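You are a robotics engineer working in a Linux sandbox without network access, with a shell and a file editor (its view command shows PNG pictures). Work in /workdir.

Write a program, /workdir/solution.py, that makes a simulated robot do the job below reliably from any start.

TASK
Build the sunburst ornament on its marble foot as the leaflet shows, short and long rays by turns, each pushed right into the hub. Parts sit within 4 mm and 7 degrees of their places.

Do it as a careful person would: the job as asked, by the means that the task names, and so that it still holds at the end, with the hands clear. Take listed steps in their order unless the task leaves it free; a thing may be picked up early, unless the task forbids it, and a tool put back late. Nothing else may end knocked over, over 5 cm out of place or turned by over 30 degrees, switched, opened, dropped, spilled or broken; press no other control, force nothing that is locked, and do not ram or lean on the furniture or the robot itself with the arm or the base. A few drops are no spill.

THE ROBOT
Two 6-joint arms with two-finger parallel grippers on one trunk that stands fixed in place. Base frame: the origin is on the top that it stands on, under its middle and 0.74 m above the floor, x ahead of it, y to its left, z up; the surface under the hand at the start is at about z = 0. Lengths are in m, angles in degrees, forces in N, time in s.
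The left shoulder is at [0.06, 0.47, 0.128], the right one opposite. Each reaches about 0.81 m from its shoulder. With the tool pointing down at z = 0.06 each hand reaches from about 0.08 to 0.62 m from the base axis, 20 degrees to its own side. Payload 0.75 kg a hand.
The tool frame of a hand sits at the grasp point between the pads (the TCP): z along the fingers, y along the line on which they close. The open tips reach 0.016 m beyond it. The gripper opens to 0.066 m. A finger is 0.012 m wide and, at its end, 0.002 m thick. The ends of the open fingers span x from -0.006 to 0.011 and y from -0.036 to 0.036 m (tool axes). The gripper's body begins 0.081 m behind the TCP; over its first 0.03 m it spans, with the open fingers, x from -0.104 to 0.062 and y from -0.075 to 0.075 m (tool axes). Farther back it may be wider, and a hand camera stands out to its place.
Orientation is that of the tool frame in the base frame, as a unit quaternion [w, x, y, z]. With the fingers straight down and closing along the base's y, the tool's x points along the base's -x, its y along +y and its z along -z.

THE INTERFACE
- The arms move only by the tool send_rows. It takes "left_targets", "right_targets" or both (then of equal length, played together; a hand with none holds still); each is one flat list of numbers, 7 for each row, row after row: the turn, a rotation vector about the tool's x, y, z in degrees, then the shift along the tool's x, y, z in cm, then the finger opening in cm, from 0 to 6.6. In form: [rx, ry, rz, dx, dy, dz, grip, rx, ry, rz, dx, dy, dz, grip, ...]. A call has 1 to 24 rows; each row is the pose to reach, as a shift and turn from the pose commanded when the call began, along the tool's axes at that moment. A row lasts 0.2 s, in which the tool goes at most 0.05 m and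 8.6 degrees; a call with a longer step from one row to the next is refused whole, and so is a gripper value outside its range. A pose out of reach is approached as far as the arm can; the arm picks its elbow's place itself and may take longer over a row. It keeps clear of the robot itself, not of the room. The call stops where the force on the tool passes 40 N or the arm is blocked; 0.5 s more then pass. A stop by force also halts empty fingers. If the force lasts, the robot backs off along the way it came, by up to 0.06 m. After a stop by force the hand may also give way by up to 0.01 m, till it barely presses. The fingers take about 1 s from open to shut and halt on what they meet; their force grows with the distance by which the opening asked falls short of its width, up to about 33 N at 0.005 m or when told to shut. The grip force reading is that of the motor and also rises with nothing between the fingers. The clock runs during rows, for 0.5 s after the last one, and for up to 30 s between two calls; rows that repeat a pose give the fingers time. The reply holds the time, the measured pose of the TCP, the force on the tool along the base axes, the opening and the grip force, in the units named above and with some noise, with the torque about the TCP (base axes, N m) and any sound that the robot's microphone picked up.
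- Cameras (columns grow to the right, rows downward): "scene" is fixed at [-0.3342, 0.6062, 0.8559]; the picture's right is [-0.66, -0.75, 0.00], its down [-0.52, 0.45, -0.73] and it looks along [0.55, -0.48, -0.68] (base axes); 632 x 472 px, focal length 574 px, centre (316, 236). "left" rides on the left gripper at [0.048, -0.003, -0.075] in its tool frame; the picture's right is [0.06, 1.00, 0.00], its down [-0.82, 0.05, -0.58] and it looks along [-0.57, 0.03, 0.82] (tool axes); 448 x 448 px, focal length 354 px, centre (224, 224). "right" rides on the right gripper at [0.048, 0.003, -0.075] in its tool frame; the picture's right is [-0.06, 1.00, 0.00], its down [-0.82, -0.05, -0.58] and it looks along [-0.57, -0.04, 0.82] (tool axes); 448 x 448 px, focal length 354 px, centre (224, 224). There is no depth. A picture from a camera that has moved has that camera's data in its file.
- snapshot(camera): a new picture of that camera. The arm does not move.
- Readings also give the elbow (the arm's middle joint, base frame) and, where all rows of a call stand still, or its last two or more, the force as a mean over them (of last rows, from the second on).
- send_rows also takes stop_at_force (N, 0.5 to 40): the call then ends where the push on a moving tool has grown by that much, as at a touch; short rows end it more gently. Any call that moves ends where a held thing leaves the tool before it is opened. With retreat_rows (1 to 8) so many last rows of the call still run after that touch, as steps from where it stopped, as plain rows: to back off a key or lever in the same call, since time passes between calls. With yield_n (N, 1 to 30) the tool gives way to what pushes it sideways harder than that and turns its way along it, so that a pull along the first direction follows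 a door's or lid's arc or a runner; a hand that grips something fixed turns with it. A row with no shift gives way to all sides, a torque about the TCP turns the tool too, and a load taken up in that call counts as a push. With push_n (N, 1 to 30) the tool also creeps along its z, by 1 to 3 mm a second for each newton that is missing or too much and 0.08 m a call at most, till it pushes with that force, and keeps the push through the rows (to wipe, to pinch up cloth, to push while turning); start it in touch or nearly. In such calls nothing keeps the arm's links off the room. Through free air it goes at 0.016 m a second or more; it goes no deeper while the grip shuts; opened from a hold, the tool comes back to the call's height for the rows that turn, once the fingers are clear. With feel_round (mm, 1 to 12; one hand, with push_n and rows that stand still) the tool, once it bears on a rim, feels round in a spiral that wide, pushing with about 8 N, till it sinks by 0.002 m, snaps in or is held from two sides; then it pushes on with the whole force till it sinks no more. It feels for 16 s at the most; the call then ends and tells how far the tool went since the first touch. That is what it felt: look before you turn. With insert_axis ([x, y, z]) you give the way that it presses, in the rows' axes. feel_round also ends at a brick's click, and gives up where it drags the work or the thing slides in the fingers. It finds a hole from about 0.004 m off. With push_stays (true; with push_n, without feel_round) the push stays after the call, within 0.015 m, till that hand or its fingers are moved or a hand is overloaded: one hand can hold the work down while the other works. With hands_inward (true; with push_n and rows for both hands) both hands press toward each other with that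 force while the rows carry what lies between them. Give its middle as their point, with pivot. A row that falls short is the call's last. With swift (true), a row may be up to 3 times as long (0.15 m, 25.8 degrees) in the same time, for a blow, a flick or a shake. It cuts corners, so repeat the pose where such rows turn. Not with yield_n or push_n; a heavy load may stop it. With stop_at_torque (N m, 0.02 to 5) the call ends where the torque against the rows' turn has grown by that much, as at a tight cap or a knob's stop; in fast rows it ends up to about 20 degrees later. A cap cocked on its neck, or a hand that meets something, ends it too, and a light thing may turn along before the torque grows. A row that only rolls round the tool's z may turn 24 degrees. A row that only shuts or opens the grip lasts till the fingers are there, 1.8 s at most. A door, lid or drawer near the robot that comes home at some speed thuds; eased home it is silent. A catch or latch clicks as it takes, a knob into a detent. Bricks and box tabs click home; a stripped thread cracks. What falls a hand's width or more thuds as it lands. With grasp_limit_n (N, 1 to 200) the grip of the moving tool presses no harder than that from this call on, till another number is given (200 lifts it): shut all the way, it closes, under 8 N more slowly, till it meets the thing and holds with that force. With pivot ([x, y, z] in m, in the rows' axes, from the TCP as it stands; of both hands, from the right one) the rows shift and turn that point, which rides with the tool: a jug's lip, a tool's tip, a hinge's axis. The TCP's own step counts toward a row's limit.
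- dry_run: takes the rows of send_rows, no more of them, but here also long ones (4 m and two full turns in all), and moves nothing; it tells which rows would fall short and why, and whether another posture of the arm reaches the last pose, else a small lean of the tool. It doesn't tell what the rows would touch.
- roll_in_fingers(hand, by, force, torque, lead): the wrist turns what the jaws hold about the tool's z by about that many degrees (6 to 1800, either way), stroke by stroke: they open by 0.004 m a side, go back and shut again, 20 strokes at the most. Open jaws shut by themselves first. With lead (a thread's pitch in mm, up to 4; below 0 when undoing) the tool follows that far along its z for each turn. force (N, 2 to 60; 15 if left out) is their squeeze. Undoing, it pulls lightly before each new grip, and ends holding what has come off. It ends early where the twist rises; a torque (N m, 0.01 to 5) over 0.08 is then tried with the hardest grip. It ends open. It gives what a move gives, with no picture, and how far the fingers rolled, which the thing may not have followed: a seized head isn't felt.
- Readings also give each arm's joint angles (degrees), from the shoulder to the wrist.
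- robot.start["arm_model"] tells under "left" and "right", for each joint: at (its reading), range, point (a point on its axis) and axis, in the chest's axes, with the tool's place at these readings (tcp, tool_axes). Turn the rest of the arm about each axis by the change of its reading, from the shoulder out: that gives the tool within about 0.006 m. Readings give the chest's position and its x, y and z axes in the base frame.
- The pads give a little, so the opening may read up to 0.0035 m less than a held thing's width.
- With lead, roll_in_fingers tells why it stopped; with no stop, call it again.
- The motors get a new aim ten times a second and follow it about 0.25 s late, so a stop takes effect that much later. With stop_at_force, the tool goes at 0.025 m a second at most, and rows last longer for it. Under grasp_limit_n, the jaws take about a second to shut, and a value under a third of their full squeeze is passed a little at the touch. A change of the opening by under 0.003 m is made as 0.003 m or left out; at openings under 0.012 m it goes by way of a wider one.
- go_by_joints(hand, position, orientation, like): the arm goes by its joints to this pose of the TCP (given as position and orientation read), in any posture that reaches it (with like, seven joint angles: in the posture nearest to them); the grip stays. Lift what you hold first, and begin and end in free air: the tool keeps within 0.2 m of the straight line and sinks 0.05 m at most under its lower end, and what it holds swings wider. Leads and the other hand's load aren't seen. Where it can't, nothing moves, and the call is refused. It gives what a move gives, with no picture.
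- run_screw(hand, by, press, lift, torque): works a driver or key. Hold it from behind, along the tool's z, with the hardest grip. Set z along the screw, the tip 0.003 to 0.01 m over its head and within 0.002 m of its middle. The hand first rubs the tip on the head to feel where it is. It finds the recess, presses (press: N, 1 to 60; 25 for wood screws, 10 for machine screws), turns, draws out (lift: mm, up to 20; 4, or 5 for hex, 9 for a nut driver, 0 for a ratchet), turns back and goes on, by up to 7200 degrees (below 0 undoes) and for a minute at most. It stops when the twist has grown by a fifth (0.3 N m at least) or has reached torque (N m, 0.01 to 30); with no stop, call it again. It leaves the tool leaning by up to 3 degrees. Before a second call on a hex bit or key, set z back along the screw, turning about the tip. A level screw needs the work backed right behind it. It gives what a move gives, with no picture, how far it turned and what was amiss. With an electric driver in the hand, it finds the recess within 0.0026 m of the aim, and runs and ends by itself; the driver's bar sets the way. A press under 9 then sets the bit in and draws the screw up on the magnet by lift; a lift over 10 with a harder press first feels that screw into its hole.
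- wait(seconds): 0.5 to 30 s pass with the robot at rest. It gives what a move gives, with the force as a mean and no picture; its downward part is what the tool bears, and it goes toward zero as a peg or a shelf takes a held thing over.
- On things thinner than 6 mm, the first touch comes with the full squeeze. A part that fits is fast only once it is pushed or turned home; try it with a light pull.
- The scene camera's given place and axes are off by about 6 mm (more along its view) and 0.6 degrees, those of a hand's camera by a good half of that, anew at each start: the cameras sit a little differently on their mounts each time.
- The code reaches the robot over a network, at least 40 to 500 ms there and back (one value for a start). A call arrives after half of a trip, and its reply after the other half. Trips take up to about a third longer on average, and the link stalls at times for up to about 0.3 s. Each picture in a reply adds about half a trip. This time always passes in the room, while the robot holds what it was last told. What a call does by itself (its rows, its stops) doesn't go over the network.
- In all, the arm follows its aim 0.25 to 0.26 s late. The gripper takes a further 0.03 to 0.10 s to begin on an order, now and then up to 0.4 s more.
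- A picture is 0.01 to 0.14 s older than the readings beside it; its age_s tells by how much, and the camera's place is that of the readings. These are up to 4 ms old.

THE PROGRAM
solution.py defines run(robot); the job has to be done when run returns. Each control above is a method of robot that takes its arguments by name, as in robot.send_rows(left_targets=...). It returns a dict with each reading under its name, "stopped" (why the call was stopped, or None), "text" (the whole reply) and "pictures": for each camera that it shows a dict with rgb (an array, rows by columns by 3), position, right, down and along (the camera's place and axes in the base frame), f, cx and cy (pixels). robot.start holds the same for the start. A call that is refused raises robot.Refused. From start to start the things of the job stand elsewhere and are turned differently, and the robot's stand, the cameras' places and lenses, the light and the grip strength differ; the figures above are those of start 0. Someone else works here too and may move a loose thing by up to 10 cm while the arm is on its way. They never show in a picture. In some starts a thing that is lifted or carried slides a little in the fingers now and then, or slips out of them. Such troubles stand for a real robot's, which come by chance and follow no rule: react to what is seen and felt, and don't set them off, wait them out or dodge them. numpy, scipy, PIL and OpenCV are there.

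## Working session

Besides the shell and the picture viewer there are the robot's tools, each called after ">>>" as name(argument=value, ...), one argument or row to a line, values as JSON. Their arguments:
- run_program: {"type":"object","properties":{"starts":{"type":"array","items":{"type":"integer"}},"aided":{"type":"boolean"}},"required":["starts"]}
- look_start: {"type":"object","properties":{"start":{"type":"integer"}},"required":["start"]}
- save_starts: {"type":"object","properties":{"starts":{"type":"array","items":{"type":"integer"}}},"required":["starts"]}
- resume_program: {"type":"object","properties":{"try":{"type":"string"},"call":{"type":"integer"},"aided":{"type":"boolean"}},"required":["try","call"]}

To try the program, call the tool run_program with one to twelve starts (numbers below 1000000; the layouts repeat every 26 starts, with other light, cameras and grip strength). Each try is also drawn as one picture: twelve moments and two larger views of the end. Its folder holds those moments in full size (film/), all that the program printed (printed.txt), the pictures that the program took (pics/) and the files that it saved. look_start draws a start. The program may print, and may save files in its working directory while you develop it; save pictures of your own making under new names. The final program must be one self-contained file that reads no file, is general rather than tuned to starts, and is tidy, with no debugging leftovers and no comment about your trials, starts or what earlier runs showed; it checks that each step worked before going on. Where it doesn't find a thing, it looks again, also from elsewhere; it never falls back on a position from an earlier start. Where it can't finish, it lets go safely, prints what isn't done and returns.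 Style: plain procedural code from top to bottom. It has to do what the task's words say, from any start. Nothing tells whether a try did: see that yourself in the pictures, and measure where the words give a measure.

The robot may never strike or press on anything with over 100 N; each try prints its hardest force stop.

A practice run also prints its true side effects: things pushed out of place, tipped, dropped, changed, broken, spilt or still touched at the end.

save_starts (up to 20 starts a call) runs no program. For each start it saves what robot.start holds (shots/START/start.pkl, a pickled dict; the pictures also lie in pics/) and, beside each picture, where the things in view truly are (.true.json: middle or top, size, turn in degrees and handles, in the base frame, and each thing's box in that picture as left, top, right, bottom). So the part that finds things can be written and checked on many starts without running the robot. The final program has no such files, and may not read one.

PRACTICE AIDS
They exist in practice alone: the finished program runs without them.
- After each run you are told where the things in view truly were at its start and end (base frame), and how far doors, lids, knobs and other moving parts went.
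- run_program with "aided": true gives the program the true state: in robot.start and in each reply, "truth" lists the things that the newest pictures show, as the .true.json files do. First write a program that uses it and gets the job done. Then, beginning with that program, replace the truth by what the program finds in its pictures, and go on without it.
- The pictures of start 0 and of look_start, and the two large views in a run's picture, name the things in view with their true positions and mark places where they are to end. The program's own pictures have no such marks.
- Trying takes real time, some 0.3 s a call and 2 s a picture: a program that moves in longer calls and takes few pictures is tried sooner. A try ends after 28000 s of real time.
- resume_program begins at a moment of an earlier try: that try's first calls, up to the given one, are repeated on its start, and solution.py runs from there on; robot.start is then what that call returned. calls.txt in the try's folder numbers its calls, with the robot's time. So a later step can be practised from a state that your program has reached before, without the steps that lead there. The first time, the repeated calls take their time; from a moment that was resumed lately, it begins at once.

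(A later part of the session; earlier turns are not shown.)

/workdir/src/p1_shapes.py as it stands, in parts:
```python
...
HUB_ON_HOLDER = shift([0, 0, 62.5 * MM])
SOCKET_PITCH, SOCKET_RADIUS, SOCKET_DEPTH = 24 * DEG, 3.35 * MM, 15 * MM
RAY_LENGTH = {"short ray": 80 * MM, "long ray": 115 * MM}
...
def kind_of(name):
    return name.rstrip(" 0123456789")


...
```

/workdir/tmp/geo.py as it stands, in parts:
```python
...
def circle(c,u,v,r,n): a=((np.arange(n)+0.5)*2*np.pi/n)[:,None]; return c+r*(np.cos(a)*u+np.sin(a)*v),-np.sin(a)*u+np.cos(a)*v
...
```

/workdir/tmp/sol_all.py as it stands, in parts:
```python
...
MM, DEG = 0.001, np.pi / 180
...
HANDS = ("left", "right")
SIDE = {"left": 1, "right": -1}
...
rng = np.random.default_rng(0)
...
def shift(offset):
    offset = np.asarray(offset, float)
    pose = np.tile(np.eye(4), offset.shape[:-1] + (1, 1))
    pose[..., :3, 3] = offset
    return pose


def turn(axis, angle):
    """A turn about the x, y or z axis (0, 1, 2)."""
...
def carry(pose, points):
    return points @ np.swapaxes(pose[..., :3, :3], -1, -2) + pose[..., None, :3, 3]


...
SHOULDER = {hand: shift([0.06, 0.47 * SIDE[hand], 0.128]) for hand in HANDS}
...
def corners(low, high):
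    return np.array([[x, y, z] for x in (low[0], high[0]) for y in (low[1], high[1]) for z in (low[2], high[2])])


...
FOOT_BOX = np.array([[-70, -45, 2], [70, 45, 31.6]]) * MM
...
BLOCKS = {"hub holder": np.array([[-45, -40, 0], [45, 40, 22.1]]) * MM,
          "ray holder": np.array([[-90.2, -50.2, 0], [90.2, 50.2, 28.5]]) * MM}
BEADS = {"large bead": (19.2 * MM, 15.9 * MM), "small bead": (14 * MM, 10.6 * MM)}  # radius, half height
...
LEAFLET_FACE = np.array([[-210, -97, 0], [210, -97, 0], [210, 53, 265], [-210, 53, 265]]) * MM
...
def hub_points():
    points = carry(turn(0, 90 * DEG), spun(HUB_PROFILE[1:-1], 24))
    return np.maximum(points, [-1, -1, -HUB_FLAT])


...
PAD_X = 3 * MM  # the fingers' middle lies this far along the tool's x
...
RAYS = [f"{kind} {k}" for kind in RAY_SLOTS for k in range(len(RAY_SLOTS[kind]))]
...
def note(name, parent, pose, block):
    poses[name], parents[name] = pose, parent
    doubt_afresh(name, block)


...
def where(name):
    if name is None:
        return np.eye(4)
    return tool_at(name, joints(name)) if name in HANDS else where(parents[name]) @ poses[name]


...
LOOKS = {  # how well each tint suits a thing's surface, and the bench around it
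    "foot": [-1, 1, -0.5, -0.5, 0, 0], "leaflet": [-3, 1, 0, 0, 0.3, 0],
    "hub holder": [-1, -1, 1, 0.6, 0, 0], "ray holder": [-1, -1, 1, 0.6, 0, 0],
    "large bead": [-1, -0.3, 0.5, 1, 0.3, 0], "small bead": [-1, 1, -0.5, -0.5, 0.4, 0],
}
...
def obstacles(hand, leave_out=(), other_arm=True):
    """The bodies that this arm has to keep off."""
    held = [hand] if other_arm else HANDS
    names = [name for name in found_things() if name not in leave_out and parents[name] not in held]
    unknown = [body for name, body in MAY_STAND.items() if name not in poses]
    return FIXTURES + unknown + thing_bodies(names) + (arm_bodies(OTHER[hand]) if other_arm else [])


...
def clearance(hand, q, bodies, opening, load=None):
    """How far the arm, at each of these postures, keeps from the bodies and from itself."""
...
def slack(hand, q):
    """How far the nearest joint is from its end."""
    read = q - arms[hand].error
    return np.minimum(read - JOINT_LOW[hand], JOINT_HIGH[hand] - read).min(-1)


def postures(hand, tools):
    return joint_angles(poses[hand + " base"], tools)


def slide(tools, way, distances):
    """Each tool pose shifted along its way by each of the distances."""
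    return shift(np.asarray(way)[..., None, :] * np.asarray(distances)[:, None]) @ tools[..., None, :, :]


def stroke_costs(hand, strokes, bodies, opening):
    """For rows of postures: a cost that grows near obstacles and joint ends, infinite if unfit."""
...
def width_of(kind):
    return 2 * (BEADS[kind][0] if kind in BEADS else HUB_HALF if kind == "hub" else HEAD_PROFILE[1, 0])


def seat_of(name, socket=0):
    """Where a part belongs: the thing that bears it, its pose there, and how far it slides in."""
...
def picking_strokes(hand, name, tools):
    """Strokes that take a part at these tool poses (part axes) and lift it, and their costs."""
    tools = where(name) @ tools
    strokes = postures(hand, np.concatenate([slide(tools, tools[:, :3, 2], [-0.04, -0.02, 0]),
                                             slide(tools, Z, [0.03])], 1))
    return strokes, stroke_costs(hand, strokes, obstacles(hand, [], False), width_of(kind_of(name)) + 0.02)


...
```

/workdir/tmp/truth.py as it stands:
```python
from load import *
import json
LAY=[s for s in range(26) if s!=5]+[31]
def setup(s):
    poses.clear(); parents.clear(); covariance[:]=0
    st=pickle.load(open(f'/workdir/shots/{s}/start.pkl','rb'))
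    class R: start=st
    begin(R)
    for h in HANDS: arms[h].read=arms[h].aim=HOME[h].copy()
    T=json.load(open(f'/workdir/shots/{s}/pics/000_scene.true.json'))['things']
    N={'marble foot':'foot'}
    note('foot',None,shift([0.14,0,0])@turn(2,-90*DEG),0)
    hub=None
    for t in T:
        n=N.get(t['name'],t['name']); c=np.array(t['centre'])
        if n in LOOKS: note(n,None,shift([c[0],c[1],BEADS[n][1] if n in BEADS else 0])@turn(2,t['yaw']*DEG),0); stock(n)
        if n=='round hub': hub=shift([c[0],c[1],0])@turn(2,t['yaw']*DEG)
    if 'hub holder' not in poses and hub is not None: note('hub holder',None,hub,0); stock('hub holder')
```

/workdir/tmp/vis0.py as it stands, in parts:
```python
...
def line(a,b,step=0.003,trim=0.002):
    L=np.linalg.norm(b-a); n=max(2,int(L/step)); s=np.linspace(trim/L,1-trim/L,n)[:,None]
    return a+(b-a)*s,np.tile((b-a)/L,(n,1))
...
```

View /workdir/start0/pics/000_scene.png

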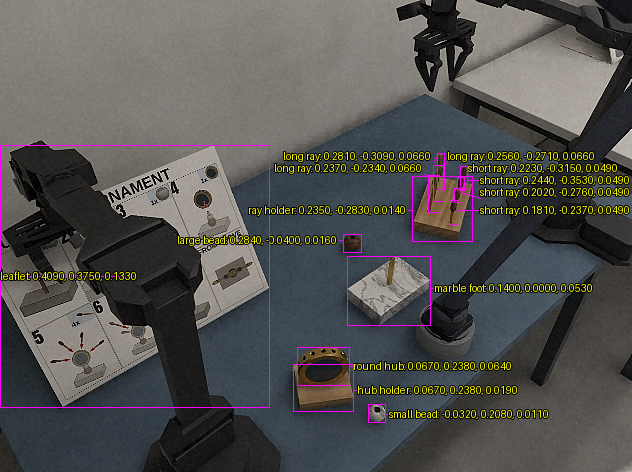

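```bash
cd /workdir/tmp && cat > t9.py <<'EOF'
from truth import *
for s in LAY:
    setup(s)
    print(s,' | '.join(f"{n[:7]} {where(n)[0,3]*1000:.0f},{where(n)[1,3]*1000:.0f},{np.degrees(np.arctan2(where(n)[1,0],where(n)[0,0])):.0f}" for n in LOOKS if n in poses))
# top view
import cv2
W=np.full((4*330,7*280,3),255,np.uint8)
for k,s in enumerate(LAY):
    setup(s); im=np.full((330,280,3),255,np.uint8)
    def px(p): return np.column_stack([40+(p[:,0]+0.05)*300,165-p[:,1]*300]).astype(np.int32)
    for n,col in (('foot',(150,150,150)),('hub holder',(0,140,220)),('ray holder',(0,140,220))):
        if n in poses:
            b=FOOT_BOX if n=='foot' else BLOCKS[n]; cv2.fillConvexPoly(im,cv2.convexHull(px(carry(where(n),corners(*b)))),col)
    if 'leaflet' in poses: cv2.polylines(im,[cv2.convexHull(px(carry(where('leaflet'),np.vstack([LEAFLET_FACE,LEAFLET_FACE[:2]*[1,-1,1]]))))],True,(0,0,0))
    if 'hub' in poses: cv2.fillConvexPoly(im,cv2.convexHull(px(carry(where('hub'),hub_points()))),(0,60,120))
    for n in RAYS:
        if n in poses: cv2.circle(im,tuple(px(where(n)[None,:3,3])[0]),2 if 'short' in n else 3,(0,0,200) if 'short' in n else (0,0,0),-1)
    for n in BEADS:
        if n in poses: cv2.circle(im,tuple(px(where(n)[None,:3,3])[0]),int(BEADS[n][0]*300),(0,0,255) if 'small' in n else (0,60,120),-1)
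    for h in HANDS:
        c=SHOULDER[h][None,:3,3]; cv2.circle(im,tuple(px(c)[0]),33,(0,0,0),1); a=-SIDE[h]*76.2*DEG
        cv2.line(im,tuple(px(c)[0]),tuple(px(c+0.6*np.array([np.cos(a),np.sin(a),0]))[0]),(0,180,0))
    cv2.circle(im,tuple(px(np.zeros((1,3)))[0]),16,(0,0,0),1)
    cv2.putText(im,str(s),(200,300),0,1,(0,0,0),2); cv2.rectangle(im,(0,0),(279,329),(0,0,0))
    W[330*(k//7):330*(k//7+1),280*(k%7):280*(k%7+1)]=im
cv2.imwrite('lay.png',W)
EOF
python3 t9.py
```

```text
0 foot 140,0,-90 | leaflet 409,375,-92 | hub hol 67,238,-122 | ray hol 235,-283,-61 | large b 284,-40,-83 | small b -32,208,-84
1 foot 140,0,-90 | leaflet 448,309,-76 | hub hol 195,260,-69 | ray hol 204,-275,-101 | large b 246,46,-160 | small b -3,292,-51
2 foot 140,100,-90 | leaflet 360,493,-79 | hub hol 75,283,-75 | ray hol 86,-163,-87 | large b 294,95,-23 | small b 176,337,-27
3 foot 140,0,-90 | leaflet 397,284,-81 | hub hol 173,210,-106 | ray hol 137,-250,-110 | large b 181,95,-105 | small b 55,144,156
4 foot 140,50,-90 | leaflet 435,409,-84 | hub hol 36,284,-79 | ray hol 185,-174,-107 | large b 260,218,-26 | small b 283,114,-96
6 foot 140,0,-90 | leaflet 433,275,-84 | hub hol 192,286,-101 | ray hol 226,-286,-112 | large b 224,17,-94 | small b 134,111,41
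7 foot 140,0,-90 | leaflet 444,234,-80 | hub hol 163,71,-80 | ray hol 213,-301,-62 | small b 147,276,-40
8 foot 140,0,-90 | leaflet 411,200,-89 | hub hol 185,269,-75 | ray hol 25,-206,-125 | large b 11,296,-28 | small b 29,169,43
9 foot 140,0,-90 | leaflet 441,281,-73 | hub hol 219,193,-95 | ray hol 208,-273,-101 | large b 62,174,18 | small b 150,322,56
10 foot 140,100,-90 | leaflet 466,413,-76 | hub hol 212,267,-101 | ray hol 206,-184,-129 | large b 232,4,-49 | small b 306,85,-100
11 foot 140,0,-90 | leaflet 415,349,-67 | hub hol 75,171,-76 | ray hol 163,-232,-52 | large b 161,355,-155 | small b 318,24,172
12 foot 140,0,-90 | leaflet 431,320,-75 | hub hol 221,266,-85 | ray hol 232,-214,-71 | large b 58,274,-90 | small b 227,104,144
13 foot 140,0,-90 | leaflet 442,244,-73 | hub hol 184,250,-78 | ray hol 115,-206,-61 | large b -4,216,-104 | small b 227,-22,91
14 foot 140,0,-90 | leaflet 434,364,-76 | hub hol 108,272,-116 | ray hol 106,-257,-74 | large b 328,-38,102 | small b -2,296,50
15 foot 140,0,-90 | leaflet 452,222,-77 | hub hol 180,208,-69 | ray hol 237,-313,-129 | large b 277,-61,-46 | small b 276,69,-168
16 foot 140,100,-90 | leaflet 433,469,-70 | hub hol 190,343,-115 | ray hol 192,-90,-72 | large b 241,194,-137 | small b 39,155,100
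17 foot 140,0,-90 | leaflet 419,323,-75 | hub hol 184,274,-107 | ray hol 208,-204,-90 | large b 164,116,-73 | small b 56,306,-95
18 foot 140,100,-90 | leaflet 447,462,-82 | hub hol 204,341,-102 | ray hol 158,-95,-74 | large b 269,129,-116 | small b 79,262,-45
19 foot 140,0,-90 | leaflet 379,211,-80 | hub hol 140,153,-50 | ray hol 4,-182,-95 | large b 22,291,86 | small b 167,308,-123
20 foot 140,0,-90 | leaflet 452,235,-74 | hub hol 186,230,-94 | ray hol 93,-189,-107 | large b 196,128,177 | small b 259,72,31
21 foot 140,0,-90 | leaflet 409,382,-78 | hub hol 161,278,-56 | ray hol 200,-275,-96 | large b 164,-133,-73 | small b 53,119,-4
22 foot 140,0,-90 | leaflet 433,208,-86 | hub hol 184,187,-64 | ray hol 31,-233,-110 | large b -4,270,171 | small b -34,83,124
23 foot 140,100,-90 | leaflet 402,333,-77 | hub hol 184,266,-82 | ray hol 159,-126,-117 | large b 262,69,-97 | small b 95,267,-82
24 foot 140,0,-90 | leaflet 432,296,-83 | hub hol 190,203,-127 | ray hol 211,-225,-74 | large b 81,183,5 | small b 17,264,89
25 foot 140,0,-90 | leaflet 391,247,-84 | hub hol 66,237,-113 | ray hol 50,-198,-87 | large b 266,-88,-8 | small b -31,162,53
31 foot 140,0,-90 | leaflet 368,354,-82 | hub hol 113,277,-122 | ray hol 116,-255,-79 | large b 157,123,-145 | small b -28,170,70
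```

View /workdir/tmp/lay.png

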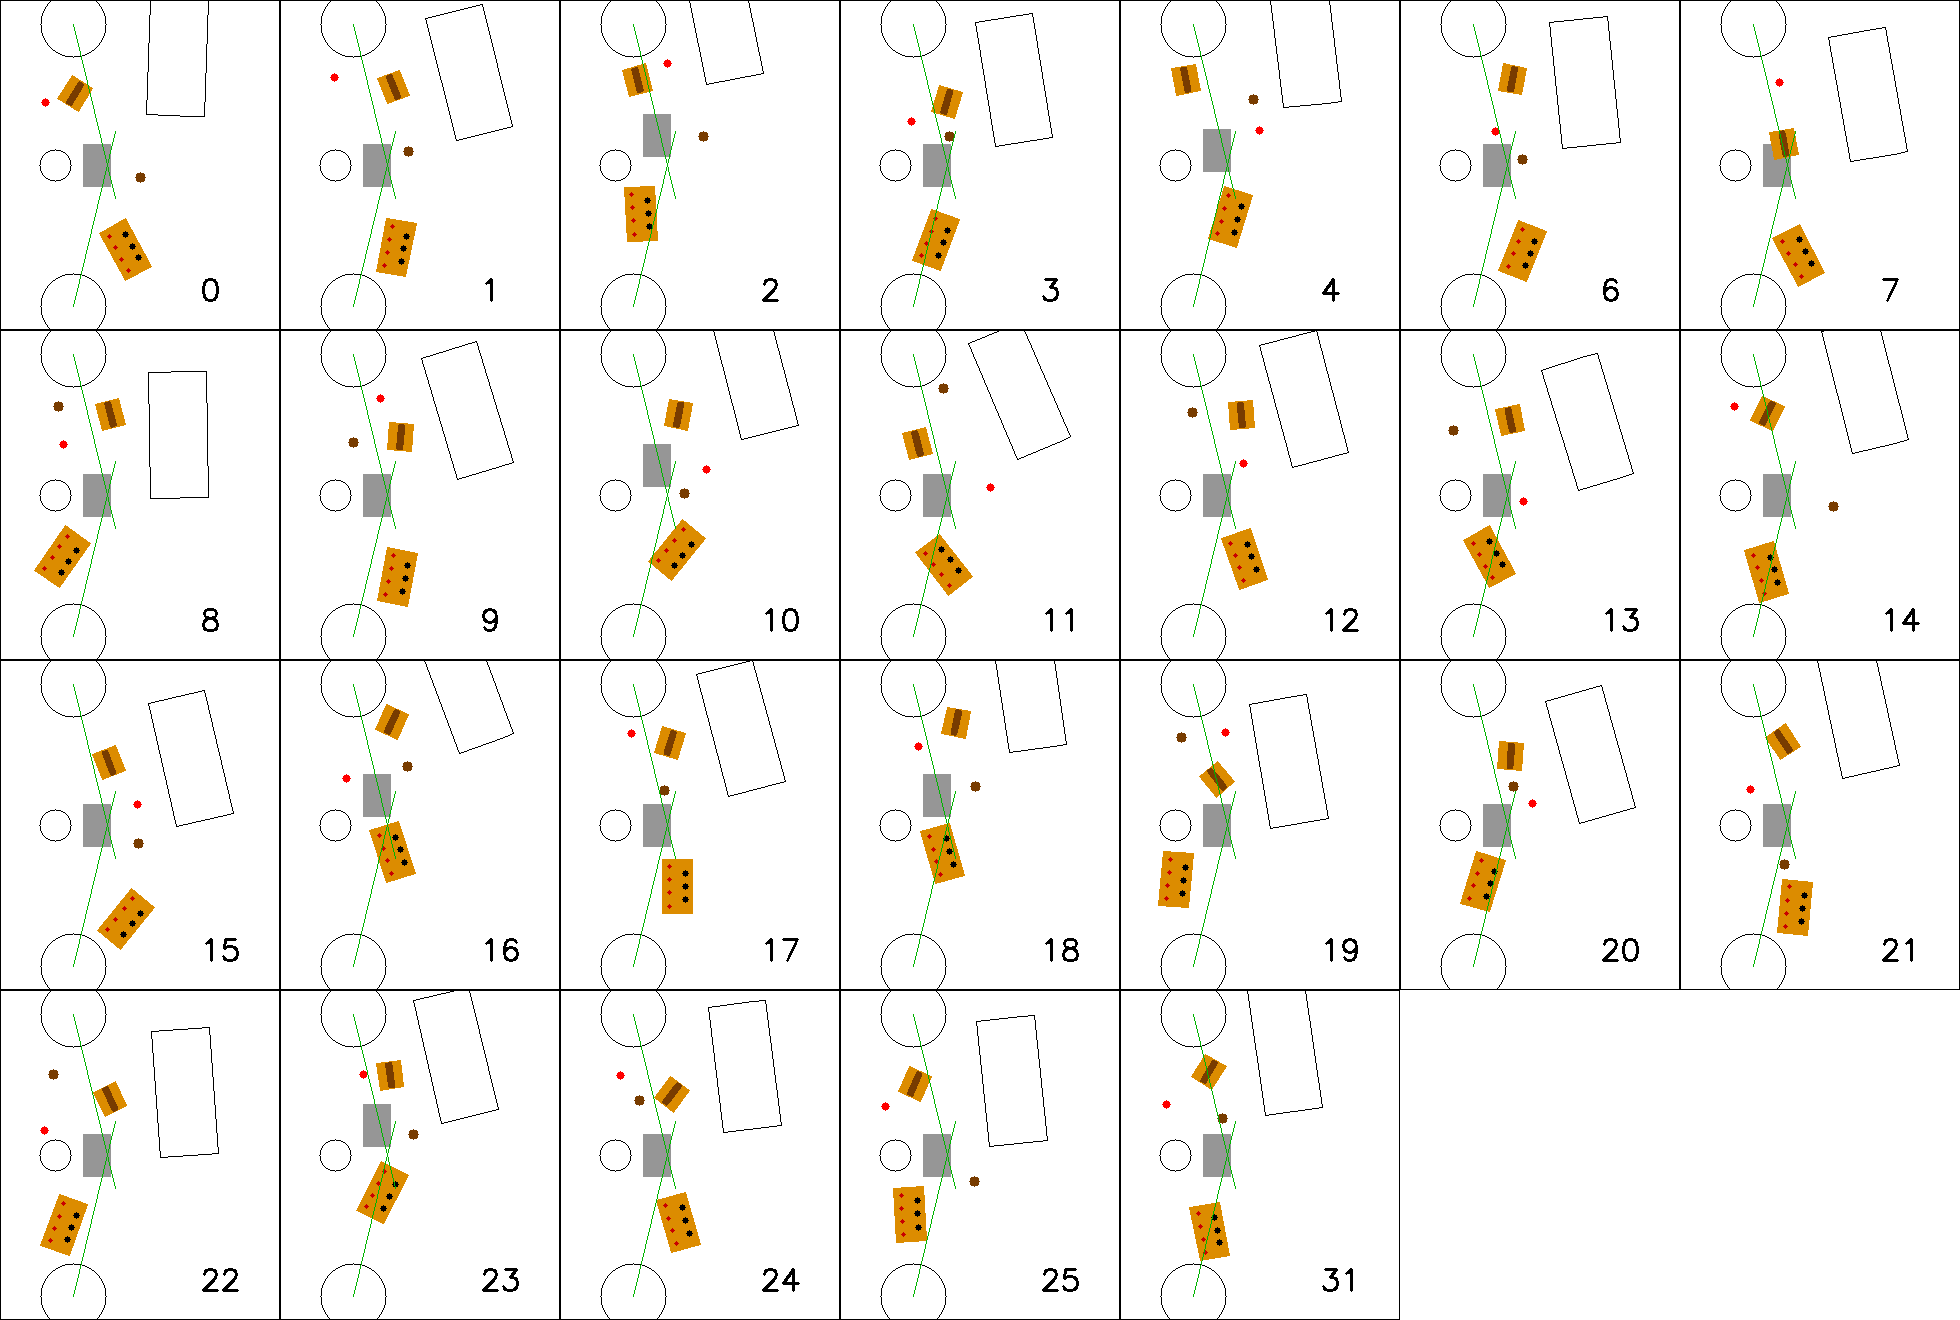

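```bash
cd /workdir/runs && for r in 004* 005* 006_start0 007* 008* 009* 010* 011* 012*; do echo "=== $r $(wc -l < $r/printed.txt)"; head -c 1500 $r/printed.txt; echo; done; grep -h "go_by_joints" */solution.py | sort | uniq -c | head
```

```text
=== 004_start0 46
[{'name': 'large bead', 'centre': [0.284, -0.04, 0.016], 'size': [0.039, 0.039, 0.032], 'yaw': -83.0, 'tilt': 0, 'foot_top_z': [0.0, 0.032]}, {'name': 'small bead', 'centre': [-0.032, 0.208, 0.011], 'size': [0.028, 0.028, 0.021], 'yaw': -84.0, 'tilt': 0, 'foot_top_z': [0.0, 0.021]}, {'name': 'round hub', 'centre': [0.067, 0.238, 0.064], 'size': [0.084, 0.018, 0.082], 'yaw': -122.0, 'tilt': 0, 'foot_top_z': [0.023, 0.105]}, {'name': 'short ray', 'centre': [0.181, -0.237, 0.049], 'size': [0.013, 0.013, 0.08], 'yaw': -61.0, 'tilt': 0, 'foot_top_z': [0.009, 0.089]}, {'name': 'long ray', 'centre': [0.237, -0.234, 0.066], 'size': [0.013, 0.013, 0.115], 'yaw': -61.0, 'tilt': 2, 'foot_top_z': [0.008, 0.124]}, {'name': 'short ray', 'centre': [0.202, -0.276, 0.049], 'size': [0.013, 0.013, 0.08], 'yaw': -61.0, 'tilt': 0, 'foot_top_z': [0.009, 0.089]}, {'name': 'long ray', 'centre': [0.256, -0.271, 0.066], 'size': [0.013, 0.013, 0.115], 'yaw': -61.0, 'tilt': 2, 'foot_top_z': [0.008, 0.124]}, {'name': 'short ray', 'centre': [0.223, -0.315, 0.049], 'size': [0.013, 0.013, 0.08], 'yaw': -61.0, 'tilt': 0, 'foot_top_z': [0.009, 0.089]}, {'name': 'long ray', 'centre': [0.281, -0.309, 0.066], 'size': [0.013, 0.013, 0.115], 'yaw': -61.0, 'tilt': 2, 'foot_top_z': [0.008, 0.124]}, {'name': 'short ray', 'centre': [0.244, -0.353, 0.049], 'size': [0.013, 0.013, 0.08], 'yaw': -61.0, 'tilt': 0, 'foot_top_z': [0.009, 0.089]}, {'name': 'leaflet', 'centre': [0.409, 0.375, 0.133], 'size': [0.42, 0.193, 0.26
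=== 005_start0 10
hubtop [0.0636 0.241  0.145 ] (array([ 2.8884,  1.    , -0.1196]), array([ 0.1436, -1.3357,  0.0751]))
hubface [0.0164 0.2732 0.1071] (array([ 34.6973, -22.1543,  22.738 ]), array([10.5815, 34.2411, 20.9246]))
hubedge [0.0958 0.2784 0.1087] (array([ 16.3369,   6.7307, -14.7854]), array([10.0411, 34.0231, 20.6268]))
STOP stopped in row 8 (left hand): the force on the tool passed its limit at 40 N (the readings are from after the stop); the commanded pose is now the measured one
post [0.143  0.0295 0.1147] (array([ 74.4   ,  67.0227, -83.5854]), array([11.3129, 36.0045, 21.6925]))
posttop [0.143  0.0034 0.141 ] (array([ 93.5   ,  73.5116, -97.7196]), array([ 3.3141, 34.0193, 24.2114]))
sbead [-0.029   0.2256  0.043 ] (array([ 33.9   , -15.0285,  55.1523]), array([ 7.4941, 34.3669, 22.9693]))
lbead [ 0.2799 -0.0617  0.0472] (array([ 0.4576, -1.9405, -0.672 ]), array([-0.6218, -0.1325, -0.2892]))
rays [ 0.1633 -0.325   0.1287] (array([ 1.6485,  2.1411, -2.0562]), array([-0.1185, -0.1646, -0.1104]))
raystop [ 0.2316 -0.286   0.171 ] (array([-2.5116, -0.1   , -0.5196]), array([ 0.1779, -0.2492,  0.1844]))

=== 006_start0 17
TROUBLE None ["left hand out of reach, approached as far as the arm can: row 16 (row 16: the arm would meet the robot's body; short by 0.009 m and 8.0 degrees)"]
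TROUBLE None ["left hand out of reach, approached as far as the arm can: row 1 (row 1: the arm would meet the robot's body; short by 0.004 m and 5.0 degrees)"]
TROUBLE None ["left hand out of reach, approached as far as the arm can: row 3 (row 3: the arm would meet the robot's body; short by 0.02 m and 8.0 degrees)"]
TROUBLE None ["left hand out of reach, approached as far as the arm can: row 3 (row 3: the arm would meet the robot's body; short by 0.004 m and 4.0 degrees)"]
TROUBLE None ["left hand out of reach, approached as far as the arm can: row 10 (row 10: the arm would meet the robot's body; short by 0.004 m and 4.0 degrees)"]
TROUBLE None ["left hand out of reach, approached as far as the arm can: row 2 (row 2: the arm would meet the robot's body; short by 0.002 m and 4.0 degrees)"]
TROUBLE None ["left hand out of reach, approached as far as the arm can: row 1 (row 1: the arm would meet the robot's body; short by 0.005 m and 7.0 degrees)"]
TROUBLE None ["left hand out of reach, approached as far as the arm can: row 4 (row 4: the arm would meet the robot's body; short by 0.009 m and 5.0 degrees)"]
TROUBLE None ["left hand out of reach, approached as far as the arm can: row 7 (row 7: the arm would meet the robot's body; short by 0.004 m and 4.0 degrees)"]
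TROUBLE None ['left hand out of reach, approached as far 
=== 007_start0 26
[ 57.2892  -1.3442  95.9134  12.5627  67.3275 -35.7179]
first t 5.5 cmd-q0 [0. 0. 0. 0. 0. 0.] meas-q0 [ 0.21  0.24 -0.61 -0.66  0.37  0.42] F [-0.7, 0.2, 4.7] [-0.37, 0.12, 0.11]
wait t 7.2 cmd-q0 [0. 0. 0. 0. 0. 0.] meas-q0 [ 0.21  0.24 -0.61 -0.66  0.27  0.42] F [-0.1, 0.0, 3.8] [-0.35, 0.1, 0.03]
wait t 10.8 cmd-q0 [0. 0. 0. 0. 0. 0.] meas-q0 [ 0.21  0.34 -0.51 -0.66  0.27  0.42] F [-0.4, -1.3, 2.6] [-0.27, 0.05, 0.11]
wait t 21.4 cmd-q0 [0. 0. 0. 0. 0. 0.] meas-q0 [ 0.21  0.44 -0.41 -0.56  0.17  0.42] F [-0.6, -0.6, 1.7] [-0.13, 0.03, 0.01]
step t 22.5 cmd-q0 [0.2 0.2 0.2 0.2 0.2 0.2] meas-q0 [ 0.21  0.44 -0.11 -0.36  0.17  0.42] F [2.7, 2.7, 3.6] [-0.32, 0.09, 0.07]
step t 23.6 cmd-q0 [0.4 0.4 0.4 0.4 0.4 0.4] meas-q0 [ 0.31  0.44  0.09 -0.16  0.27  0.52] F [0.5, 1.1, 3.1] [0.16, -0.23, -0.01]
step t 24.7 cmd-q0 [0.6 0.6 0.6 0.6 0.6 0.6] meas-q0 [0.61 0.54 0.29 0.04 0.57 0.82] F [-0.8, -1.2, 1.6] [0.21, -0.31, -0.06]
step t 25.8 cmd-q0 [0.8 0.8 0.8 0.8 0.8 0.8] meas-q0 [0.71 0.54 0.69 0.24 0.57 0.82] F [1.2, 1.2, 3.6] [-0.07, -0.07, 0.01]
step t 26.9 cmd-q0 [1. 1. 1. 1. 1. 1.] meas-q0 [0.91 0.84 0.69 0.54 1.07 0.92] F [-1.4, -1.6, 0.0] [0.22, -0.27, -0.05]
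step t 27.9 cmd-q0 [1.5 1.5 1.5 1.5 1.5 1.5] meas-q0 [1.51 1.24 1.39 0.74 1.17 1.72] F [0.3, 0.2, 4.1] [0.05, -0.17, -0.01]
step t 29.0 cmd-q0 [2. 2. 2. 2. 2. 2.] meas-q0 [2.01 1.74 1.69 1.34 1.97 2.12] F [0.0, 1.2, 2.3] [0.24, -0.29, -0.08]
step t 30.1 cmd-q0 [3. 3. 3. 3. 3. 3.] meas-q0 [3.01 2.74 2.79 2.24 2.87 3.02
=== 008_start0 0

=== 009_start0 0

=== 010_start0 9
-160 every row is in reach
-120 every row is in reach
-80 every row is in reach
-40 every row is in reach
0 every row is in reach
40 every row is in reach
80 every row is in reach
120 every row is in reach
160 every row is in reach

=== 011_start0 14
out right hand would fall short: row 14..24 (row 14: the arm would meet the robot's body; short by 0.039 m and 8.0 degrees; no clear posture reaches the last pose from here)
in right hand would fall short: row 8..24 (row 8: the arm would meet the robot's body; short by 0.02 m and 4.0 degrees; no clear posture reaches the last pose from here)
80 right hand would fall short: row 1 (row 1: the arm would meet the robot's body; short by 0.024 m and 5.0 degrees; no clear posture reaches the last pose from here; it does with the tool turned by [-9.0, 12.0, 4.0] degrees about the base axes)
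refused it found no way there; nothing moved
90 right hand would fall short: row 1 (row 1: the arm would meet the robot's body; short by 0.077 m and 15.0 degrees; no clear posture reaches the last pose from here; it does with the tool turned by [0.0, 28.0, 10.0] degrees about the base axes)
refused it found no way there; nothing moved
100 right hand would fall short: row 1 (row 1: the arm would meet the robot's body; short by 0.128 m and 25.0 degrees; no clear posture reaches the last pose from here)
refused it found no way there; nothing moved
110 right hand would fall short: row 1 (row 1: the arm would meet the robot's body; short by 0.172 m and 34.0 degrees; no clear posture reaches the last pose from here)
refused it found no way there; nothing moved
125 right hand would fall short: row 1 (row 1: the arm would meet the robot's body; short by 0.232 m and 47.0 degrees; no clear posture reaches t
=== 012_start0 1
[ 34.79    -8.7095 108.8817  55.9097  62.3903 -83.0627]

      1             S.r=robot.go_by_joints(hand=h,position=[float(v) for v in p],orientation=[float(x[i]) for i in(3,0,1,2)]); print('went',S.r['right_joint angles'],S.r['stopped']); S.cmd[h]=pose(S.r,h)
```

```bash
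cd /workdir && python3 - <<'EOF'
import pickle
st=pickle.load(open('shots/0/start.pkl','rb'))
print(st.keys())
print(st['arm_model']['left'])
EOF
cat tmp/t8.py
```

```text
dict_keys(['stopped', 'text', 't', 'left_position', 'left_orientation', 'left_contact_force', 'left_wrist_torque', 'left_gripper_width', 'left_finger_force', 'left_joint angles', 'left_elbow', 'right_position', 'right_orientation', 'right_contact_force', 'right_wrist_torque', 'right_gripper_width', 'right_finger_force', 'right_joint angles', 'right_elbow', 'chest position', 'chest axes', 'pictures', 'arm_model'])
{'at': [-0.01, -3.8, 0.0, 99.21, -0.1, 85.42, -0.24], 'range': [[-175.0, 175.0], [-104.0, 70.0], [0.0, 0.0], [2.0, 178.0], [-175.0, 175.0], [-105.0, 126.0], [-175.0, 175.0]], 'point': [[0.06, 0.47, -0.048], [0.06, 0.47, 0.0], [0.06, 0.47, 0.0], [0.0995, 0.47, 0.3033], [0.2987, 0.47, 0.2845], [0.3982, 0.4701, 0.275], [0.3967, 0.4703, 0.1703]], 'axis': [[0.0, 0.0, -1.0], [-0.0002, 1.0, 0.0], [0.0, 0.0, 0.0], [-0.0002, 1.0, 0.0], [-0.9955, -0.0002, 0.0943], [0.0, 1.0, 0.0018], [0.0145, -0.0018, 0.9999]], 'slides': [False, False, False, False, False, False, False], 'tcp': [0.3954, 0.4704, 0.0753], 'tool_axes': [[-0.9999, 0.0034, 0.0137], [0.0034, 1.0, 0.0018], [-0.0137, 0.0018, -0.9999]]}
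from load import *
for run in sys.argv[1:]:
  L=pickle.load(open(run+'/log.pkl','rb'))
  for h in HANDS:
    A=[];T=[]
    for n,hh,aim,read,F,Tq,load,d in L:
        if hh!=h: continue
        tool=link_poses(SHOULDER[h],read)[6]; R=tool[:3,:3]; J=joint_twists(SHOULDER[h],read)
        T.append(-J.T@np.r_[R.T@Tq,R.T@F]); A.append(aim-read)
    A=np.array(A);T=np.array(T)
    if len(A)<8: continue
    fits=[np.polyfit(T[:,j],A[:,j],1) for j in range(6)]
    print(run,h,len(A),'K',np.array([1/f[0] for f in fits]).round(0),'bias',np.degrees([f[1] for f in fits]).round(2),'res',np.degrees([np.std(A[:,j]-np.polyval(fits[j],T[:,j])) for j in range(6)]).round(2),'tau sd',T.std(0).round(2))
```

```bash
cd /workdir/tmp && cat > t10.py <<'EOF'
from truth import *
def tools_of(p,kind):
    spin,roll,lean,depth,h=p.T
    return shift(h[:,None]*Z)@turn(2,spin)@turn(0,roll)@turn(1,lean+np.pi)@shift(np.column_stack([-PAD_X+0*h,0*h,-depth]))
def best(s,n,hand,leave,roll=25):
    lo=np.array([-7,-roll*DEG,-80*DEG,0.006,0]);hi=np.array([7,roll*DEG,80*DEG,0.013,0.002])
    p=lo+(hi-lo)*rng.random((20000,5)); bodies=obstacles(hand,[n]+leave,False)
    for sc in (0.03,0.02,0.01,0.005,0.003,0):
        q=postures(hand,where(n)@tools_of(p,n)); sl=slack(hand,q); ok=np.flatnonzero(sl>0)[:1500]
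        if len(ok)==0: return 'none'
        g=clearance(hand,q[ok],bodies,width_of(n)+0.012); o=np.argsort(-np.minimum(g,0.004+sl[ok]*0.3))[:20]
        top=p[ok][o]; r=(g[o[0]],q[ok][o[0]],top[0]); p=np.clip((top+rng.normal(size=(60,len(top),5))*sc*(hi-lo)*[0.3,3,1,3,3]).reshape(-1,5),lo,hi)
    return f"gap {r[0]*1000:.1f} q {(r[1]/DEG).round()} spin/roll/lean {(r[2][:3]/DEG).round()}"
for s in (0,14,22,25,31,1,8,13,24):
    setup(s)
    for n in BEADS:
        if where(n)[0,3]>0.03: continue
        print(s,n,where(n)[:2,3]*1000)
        print('   roll0 ',best(s,n,'left',[],0.01))
        print('   all   ',best(s,n,'left',[]))
        print('   no hub',best(s,n,'left',['hub']))
        print('   no both',best(s,n,'left',['hub','hub holder']))
        print('   right ',best(s,n,'right',[]))
EOF
python3 t10.py
```

```text
0 small bead [-32. 208.]
   roll0  gap -16.1 q [-76.  32. 118. -46.  90. 158.] spin/roll/lean [-122.    0.  -70.]
   all    gap -16.2 q [-76.  33. 117. -46.  91. 150.] spin/roll/lean [-120.   -8.  -70.]
   no hub gap 0.7 q [-76.  10. 139. -57.  60. 142.] spin/roll/lean [-93.  -2. -48.]
   no both gap 9.3 q [-73.   5. 151. -77.  53. 149.] spin/roll/lean [-74.   0. -51.]
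   right  none
14 small bead [ -2. 296.]
   roll0  gap 1.3 q [-76.  -8. 153. -39.  54. 138.] spin/roll/lean [125.  -0. -32.]
   all    gap 5.7 q [-76. -17. 159. -42.  48. 140.] spin/roll/lean [-233.    9.  -28.]
   no hub gap 9.8 q [-75. -15. 157. -40.  50. -53.] spin/roll/lean [-43.   0.  29.]
   no both gap 9.7 q [-75. -11. 154. -39.  54. 134.] spin/roll/lean [129.   0. -32.]
   right  none
22 large bead [ -4. 270.]
   roll0  gap 15.0 q [-74. -13. 155. -46.  48. -55.] spin/roll/lean [205.  -0.  32.]
   all    gap 15.0 q [-74. -11. 154. -45.  50. -51.] spin/roll/lean [200.   0.  33.]
   no hub gap 14.9 q [-72. -12. 155. -50.  50. 130.] spin/roll/lean [-335.    0.  -36.]
   no both gap 15.0 q [-74. -14. 157. -48.  46. -57.] spin/roll/lean [209.  -0.  33.]
   right  none
22 small bead [-34.  83.]
   roll0  gap 1.2 q [-76.  27. 120. -73.  66. 143.] spin/roll/lean [-290.   -0.  -61.]
   all    gap 3.2 q [-76.  25. 124. -78.  63. 158.] spin/roll/lean [-292.   12.  -60.]
   no hub gap 2.6 q [-76.  25. 124. -79.  62. 162.] spin/roll/lean [-292.   14.  -60.]
   no both gap 3.6 q [-76.  25. 125. -80.  62. 163.] spin/roll/lean [ 68.  16. -60.]
   right  none
25 small bead [-31. 162.]
   roll0  gap -8.3 q [-76.  32. 113. -50.  86. 151.] spin/roll/lean [108.  -0. -65.]
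   all    gap -8.1 q [-76.  34. 112. -50.  88. 132.] spin/roll/lean [115. -19. -66.]
   no hub gap 4.2 q [-76.  23. 123. -54.  73. 130.] spin/roll/lean [130. -13. -55.]
   no both gap 9.2 q [-75.  11. 143. -80.  54. 148.] spin/roll/lean [-209.    0.  -54.]
   right  none
31 small bead [-28. 170.]
   roll0  gap 9.3 q [-75.  12. 137. -66.  58. 143.] spin/roll/lean [-237.    0.  -50.]
   all    gap 8.7 q [-75.  13. 136. -65.  59. 144.] spin/roll/lean [-239.   -0.  -51.]
   no hub gap 9.2 q [-75.   9. 144. -77.  53. 146.] spin/roll/lean [-227.   -0.  -52.]
   no both gap 9.3 q [-75.  10. 141. -71.  55. 144.] spin/roll/lean [-232.    0.  -51.]
   right  none
1 small bead [ -3. 292.]
   roll0  gap 9.7 q [-75. -14. 156. -42.  51. 129.] spin/roll/lean [238.   0. -31.]
   all    gap 9.7 q [-74. -15. 158. -43.  48. -54.] spin/roll/lean [-296.    0.   31.]
   no hub gap 9.7 q [-73. -16. 159. -45.  47. -55.] spin/roll/lean [-293.    0.   31.]
   no both gap 9.8 q [-75. -16. 158. -42.  48. -56.] spin/roll/lean [63.  0. 30.]
   right  none
8 large bead [ 11. 296.]
   roll0  gap 15.1 q [-74. -13. 153. -34.  55. 131.] spin/roll/lean [-153.    0.  -29.]
   all    gap 14.9 q [-69.  -8. 151. -37.  60. 142.] spin/roll/lean [203.  -0. -35.]
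   no hub gap 14.9 q [-74.  -4. 146. -31.  64. 147.] spin/roll/lean [-173.   -0.  -35.]
   no both gap 15.2 q [-74. -11. 151. -32.  56. -46.] spin/roll/lean [-339.   -0.   28.]
   right  none
8 small bead [ 29. 169.]
   roll0  gap 9.8 q [-75.   7. 131. -38.  53. -56.] spin/roll/lean [-35.  -0.  30.]
   all    gap 9.7 q [-75.   2. 138. -48.  44. 116.] spin/roll/lean [-197.   -0.  -32.]
   no hub gap 9.8 q [-75.   5. 134. -41.  49. -61.] spin/roll/lean [333.   0.  30.]
   no both gap 9.8 q [-75.   3. 137. -44.  46. -64.] spin/roll/lean [339.   0.  30.]
   right  gap 0.2 q [ 76.  66.  40.  65.  76. -80.] spin/roll/lean [-255.   18.  -61.]
13 large bead [ -4. 216.]
   roll0  gap 14.8 q [-74.  -2. 146. -54.  50. 131.] spin/roll/lean [300.   0. -39.]
   all    gap 14.7 q [-73.   1. 145. -54.  54. 135.] spin/roll/lean [297.   0. -41.]
   no hub gap 14.8 q [-74.  -2. 147. -56.  49. 131.] spin/roll/lean [303.   0. -39.]
   no both gap 14.6 q [-69.   9. 140. -53.  64. 146.] spin/roll/lean [-73.  -0. -49.]
   right  none
24 small bead [ 17. 264.]
   roll0  gap 10.0 q [-75. -12. 152. -37.  46. -63.] spin/roll/lean [-74.  -0.  26.]
   all    gap 9.9 q [-75. -14. 154. -41.  45. 115.] spin/roll/lean [-249.    0.  -27.]
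   no hub gap 10.0 q [-75. -12. 152. -37.  46. -62.] spin/roll/lean [286.   0.  26.]
   no both gap 10.0 q [-75. -14. 154. -39.  44. -66.] spin/roll/lean [292.   0.  26.]
   right  none
```

```bash
cd /workdir && sed -i 's/24 \* DEG, 3.35 \* MM, 15 \* MM/24 * DEG, 3.35 * MM, 22 * MM/' src/p1_shapes.py && cd tmp && cat > t11.py <<'EOF'
from truth import *
leans=np.arange(-120,121,10)
def fam(kind,shaft):
    spins=np.arange(0,360,10)*DEG
    point=RAY_LENGTH[kind]-(0.040 if shaft else 0.014)
    return shift(point*Z)@turn(2,spins)@turn(1,leans[:,None]*DEG+np.pi)@shift([-PAD_X,0,-0.009])
def show(c): return ''.join('.' if not np.isfinite(v) else str(min(int(v),9)) for v in c[:12])+'|'+''.join('.' if not np.isfinite(v) else str(min(int(v),9)) for v in c[12:])
def fitcost(hand,n,seat,T,w):
    bearer,pose,depth=seat; pose=where(bearer)@pose
    st=postures(hand,slide(pose@T.reshape(-1,4,4),pose[:3,2],np.linspace(depth+0.02,-0.003,3)))
    return stroke_costs(hand,st,obstacles(hand,[n],False),w+0.012).reshape(T.shape[:2]).min(1)
if __name__=='__main__':
  for s in (1,4,10):
    setup(s)
    for n in (*BEADS,'hub'): note(n,'foot',seat_of(n)[1],0)
    print('layout',s)
    for n,k in zip(RAYS,(3,1,-3,-1,2,-2,0)):
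        seat=seat_of(n,k)
        print(n,'%2d'%k,'  '.join(h[0]+' '+'HS'[sh]+' '+show(fitcost(h,n,seat,fam(kind_of(n),sh),(0.0128,0.0058)[sh])) for h in HANDS for sh in (0,1)))
        note(n,'hub',seat[1],0)
  for s in LAY:
    setup(s); 
    for n in (*BEADS,'hub'): note(n,'foot',seat_of(n)[1],0)
    o=[]
    for n in RAYS:
        T=fam(kind_of(n),0); c=picking_strokes('right',n,T.reshape(-1,4,4))[1].reshape(T.shape[:2]).min(1); o.append(show(c)[3:-3])
    print('%2d'%s,' '.join(o))
EOF
python3 t11.py
```

```text
layout 1
short ray 0  3 l H 000.........|..........000  l S ...3........|.........2...  r H ...100000000|00000000001..  r S ....11111111|1111111112...
short ray 1  1 l H 000000002...|....200000000  l S ..4211112...|....2111124..  r H ...000000000|.00000000004.  r S ...211111112|.111111112...
short ray 2 -3 l H ...300000000|00000000001..  l S ....11111111|1111111112...  r H 000.........|..........000  r S ...3........|.........2...
short ray 3 -1 l H ...000000000|.00000000004.  l S ...211111112|.111111112...  r H 000000002...|....200000000  r S ..4211112...|....2111124..
long ray 0  2 l H 01232.......|........13110  l S 012.........|..........210  r H .......00000|0000000002...  r S .......30000|0000000002...
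long ray 1 -2 l H .......00000|0000000002...  l S .......30000|0000000002...  r H 01232.......|........13110  r S 012.........|..........210
long ray 2  0 l H 21000000000.|.300000000012  l S 32100000000.|.300000000123  r H .1000000000.|.300000000012  r S .2100000000.|.300000000123
layout 4
short ray 0  3 l H 0000........|........10000  l S ..321.......|........12...  r H ....10000000|0000000000...  r S ....31111111|2111111113...
short ray 1  1 l H 0000000001..|...1000000000  l S ..521111125.|..521111125..  r H ..1000000001|.10000000002.  r S ...211111113|.211111112...
short ray 2 -3 l H ...000000000|00000000000..  l S ...211111111|1111111112...  r H 11..........|...........21  r S ............|.............
short ray 3 -1 l H ...300000000|10000000000..  l S ....11111111|3111111112...  r H 0000000.....|.....20000000  r S ...21113....|.....21112...
long ray 0  2 l H 000011......|.......110000  l S 00012.......|.......621000  r H .....3100000|1000000000...  r S .....3110000|2000000001...
long ray 1 -2 l H ......600000|000000000....  l S .......20000|000000000....  r H ............|.........6..3  r S 2...........|............2
long ray 2  0 l H .20000000002|.100000000014  l S .31000000002|.100000000125  r H 1000000000..|...0000000001  r S 21000000003.|..20000000012
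layout 10
short ray 0  3 l H 000001......|.......100000  l S ..32113.....|.......1123..  r H .....1000000|1000000001...  r S .....3111111|3111111114...
short ray 1  1 l H 00000000001.|..10000000000  l S ..721111112.|..211111127..  r H .20000000003|.20000000001.  r S ...211111125|.421111112...
short ray 2 -3 l H ..2000000000|000000000002.  l S ...211111111|1111111112...  r H ............|.............  r S ............|.............
short ray 3 -1 l H ....00000000|00000000001..  l S ....11111111|1111111112...  r H 101113......|.......110101  r S ...22.......|.......322...
long ray 0  2 l H 0000000.....|......0000000  l S 0000012.....|......2100000  r H ....20000000|30000000003..  r S ....20000000|.0000000005..
long ray 1 -2 l H ......100000|100000002....  l S .......30000|000000001....  r H ............|.............  r S ............|.............
long ray 2  0 l H .20000000000|.00000000002.  l S ..2100000001|.00000000123.  r H 211000000...|....000000112  r S 222221211...|...4112122222
 0 .....4100|0001113... .....5100|00016..... 311111000|0000111... 210000000|0000000... ....21000|00000125.. .11111000|000011111. 210000000|000000000.
 1 .....1100|0000012... .....2100|0011113... ......210|00113..... .21111100|0001111... .21011000|000000011. ..1011000|000011011. 100000000|000000000.
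 2 .........|...3...... .........|.......... ....4....|.....3.... .1110012.|..21001... 11001001.|.41000001. 210011002|.10011001. 100000001|.10000000.
 3 ....11101|3101011... .......41|413333.... .......41|.133...... .......01|.001...... 210000000|000000001. 210011000|000011001. 200000000|000000000.
 4 .....1100|100011.... .......11|11111..... ....33111|111133.... 611100000|1000001... 110000000|000000001. 210011000|000011001. 100000000|000000000.
 6 ....41000|0000012... .....3100|0001112... .....4100|0001...... .21111100|0001111... .21010000|000000001. .21011000|000011001. 100000000|000000000.
 7 .....2100|0001111... ......100|0001...... .11111000|0000111... 510000000|0000000... ....21000|00000113.. 211111000|000011111. 210000000|000000000.
 8 .23.32...|...412.... .........|.......... .........|.......... .........|.......... 10000002.|..1000000. 1100111..|..4011001. 1100111..|...111001.
 9 .....2100|0000012... .....2100|001111.... ......200|00113..... .11111100|0001111... .21010000|000000011. .21011000|000011011. 100000000|000000000.
10 ....11000|0000011... ......311|000116.... ......421|0111...... ..3111100|1001111... 010000000|000000001. 010011000|000011001. 000000000|000000000.
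11 ......113|.211...... ......101|1001...... .11111000|0000111... 200000000|0000000... ....21000|10000113.. 211111000|000011111. 110000000|000000000.
12 ......100|00011..... .....5100|0001...... .11111000|0000111... 100000000|0000000... ...211000|000011125. 211111000|000011111. 000000000|000000000.
13 .........|...2...... .......3.|..21...... ..2111111|.111111... 410000000|1000000... ..2111012|.10011112. 311111000|200011111. 100000000|000000000.
14 .......3.|..21...... .......4.|..33...... .......21|.1........ .313...00|2001...... .21011001|.10000011. ..2111000|100011011. 200000000|000000000.
15 ...311000|0000011... ....42100|0000112... .....3100|00014..... ......200|0001...... .10000000|000000001. .10011000|000011001. 200000000|000000000.
16 ......512|.211...... ......211|3111...... .11111111|1101111... 000000000|0000000... .32111000|100011122. 211111000|000011111. 000000000|000000000.
17 ......100|100113.... ......100|011133.... ...111000|0101111... 310000000|0000000... .21111000|000001111. .11111000|000011111. 000000000|000000000.
18 .......2.|..11...... .......34|.331...... .21111111|.111111... 100000000|1000000... 221111001|310011111. 211111000|100011111. 000000000|000000000.
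19 .........|.......... .........|.......... .........|.......... ..3......|.......... 010011...|...411001. 1100113..|...211001. 1000002..|...100000.
20 .......3.|..21...... .........|.......... .........|.......... .....124.|..2112.... 010000001|.10000001. 110011001|.10011001. 100000001|.10000000.
21 .....1100|0000012... .....2100|0111113... ......210|0011...... .11111100|0001111... ..1011000|000001011. .11111000|000011011. 100000000|000000000.
22 .33324...|....31.... .........|.......... .........|.......... .........|.......... 11000002.|..1000000. 11001102.|..1011001. 21001103.|..1011001.
23 ..3.11101|3101112... .......31|.1323..... .......42|.143...... .21111113|.201111... 010000000|100000001. 010011000|100011001. 000000000|100000000.
24 ......100|100113.... .....6100|0001...... .21111000|0000111... 200000000|0000000... ...211000|000011123. 211111000|000011111. 100000000|000000000.
25 .........|.......... .........|.......... .........|.......... .53...2..|...1...... 11001113.|..2010001. 21001101.|..1011001. 10000001.|.40000000.
31 .....3.1.|..1132.... .......34|.233...... .......21|.1........ .33....00|1001...... .21011000|200000011. ..1011000|100011011. 100000000|000000000.
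```

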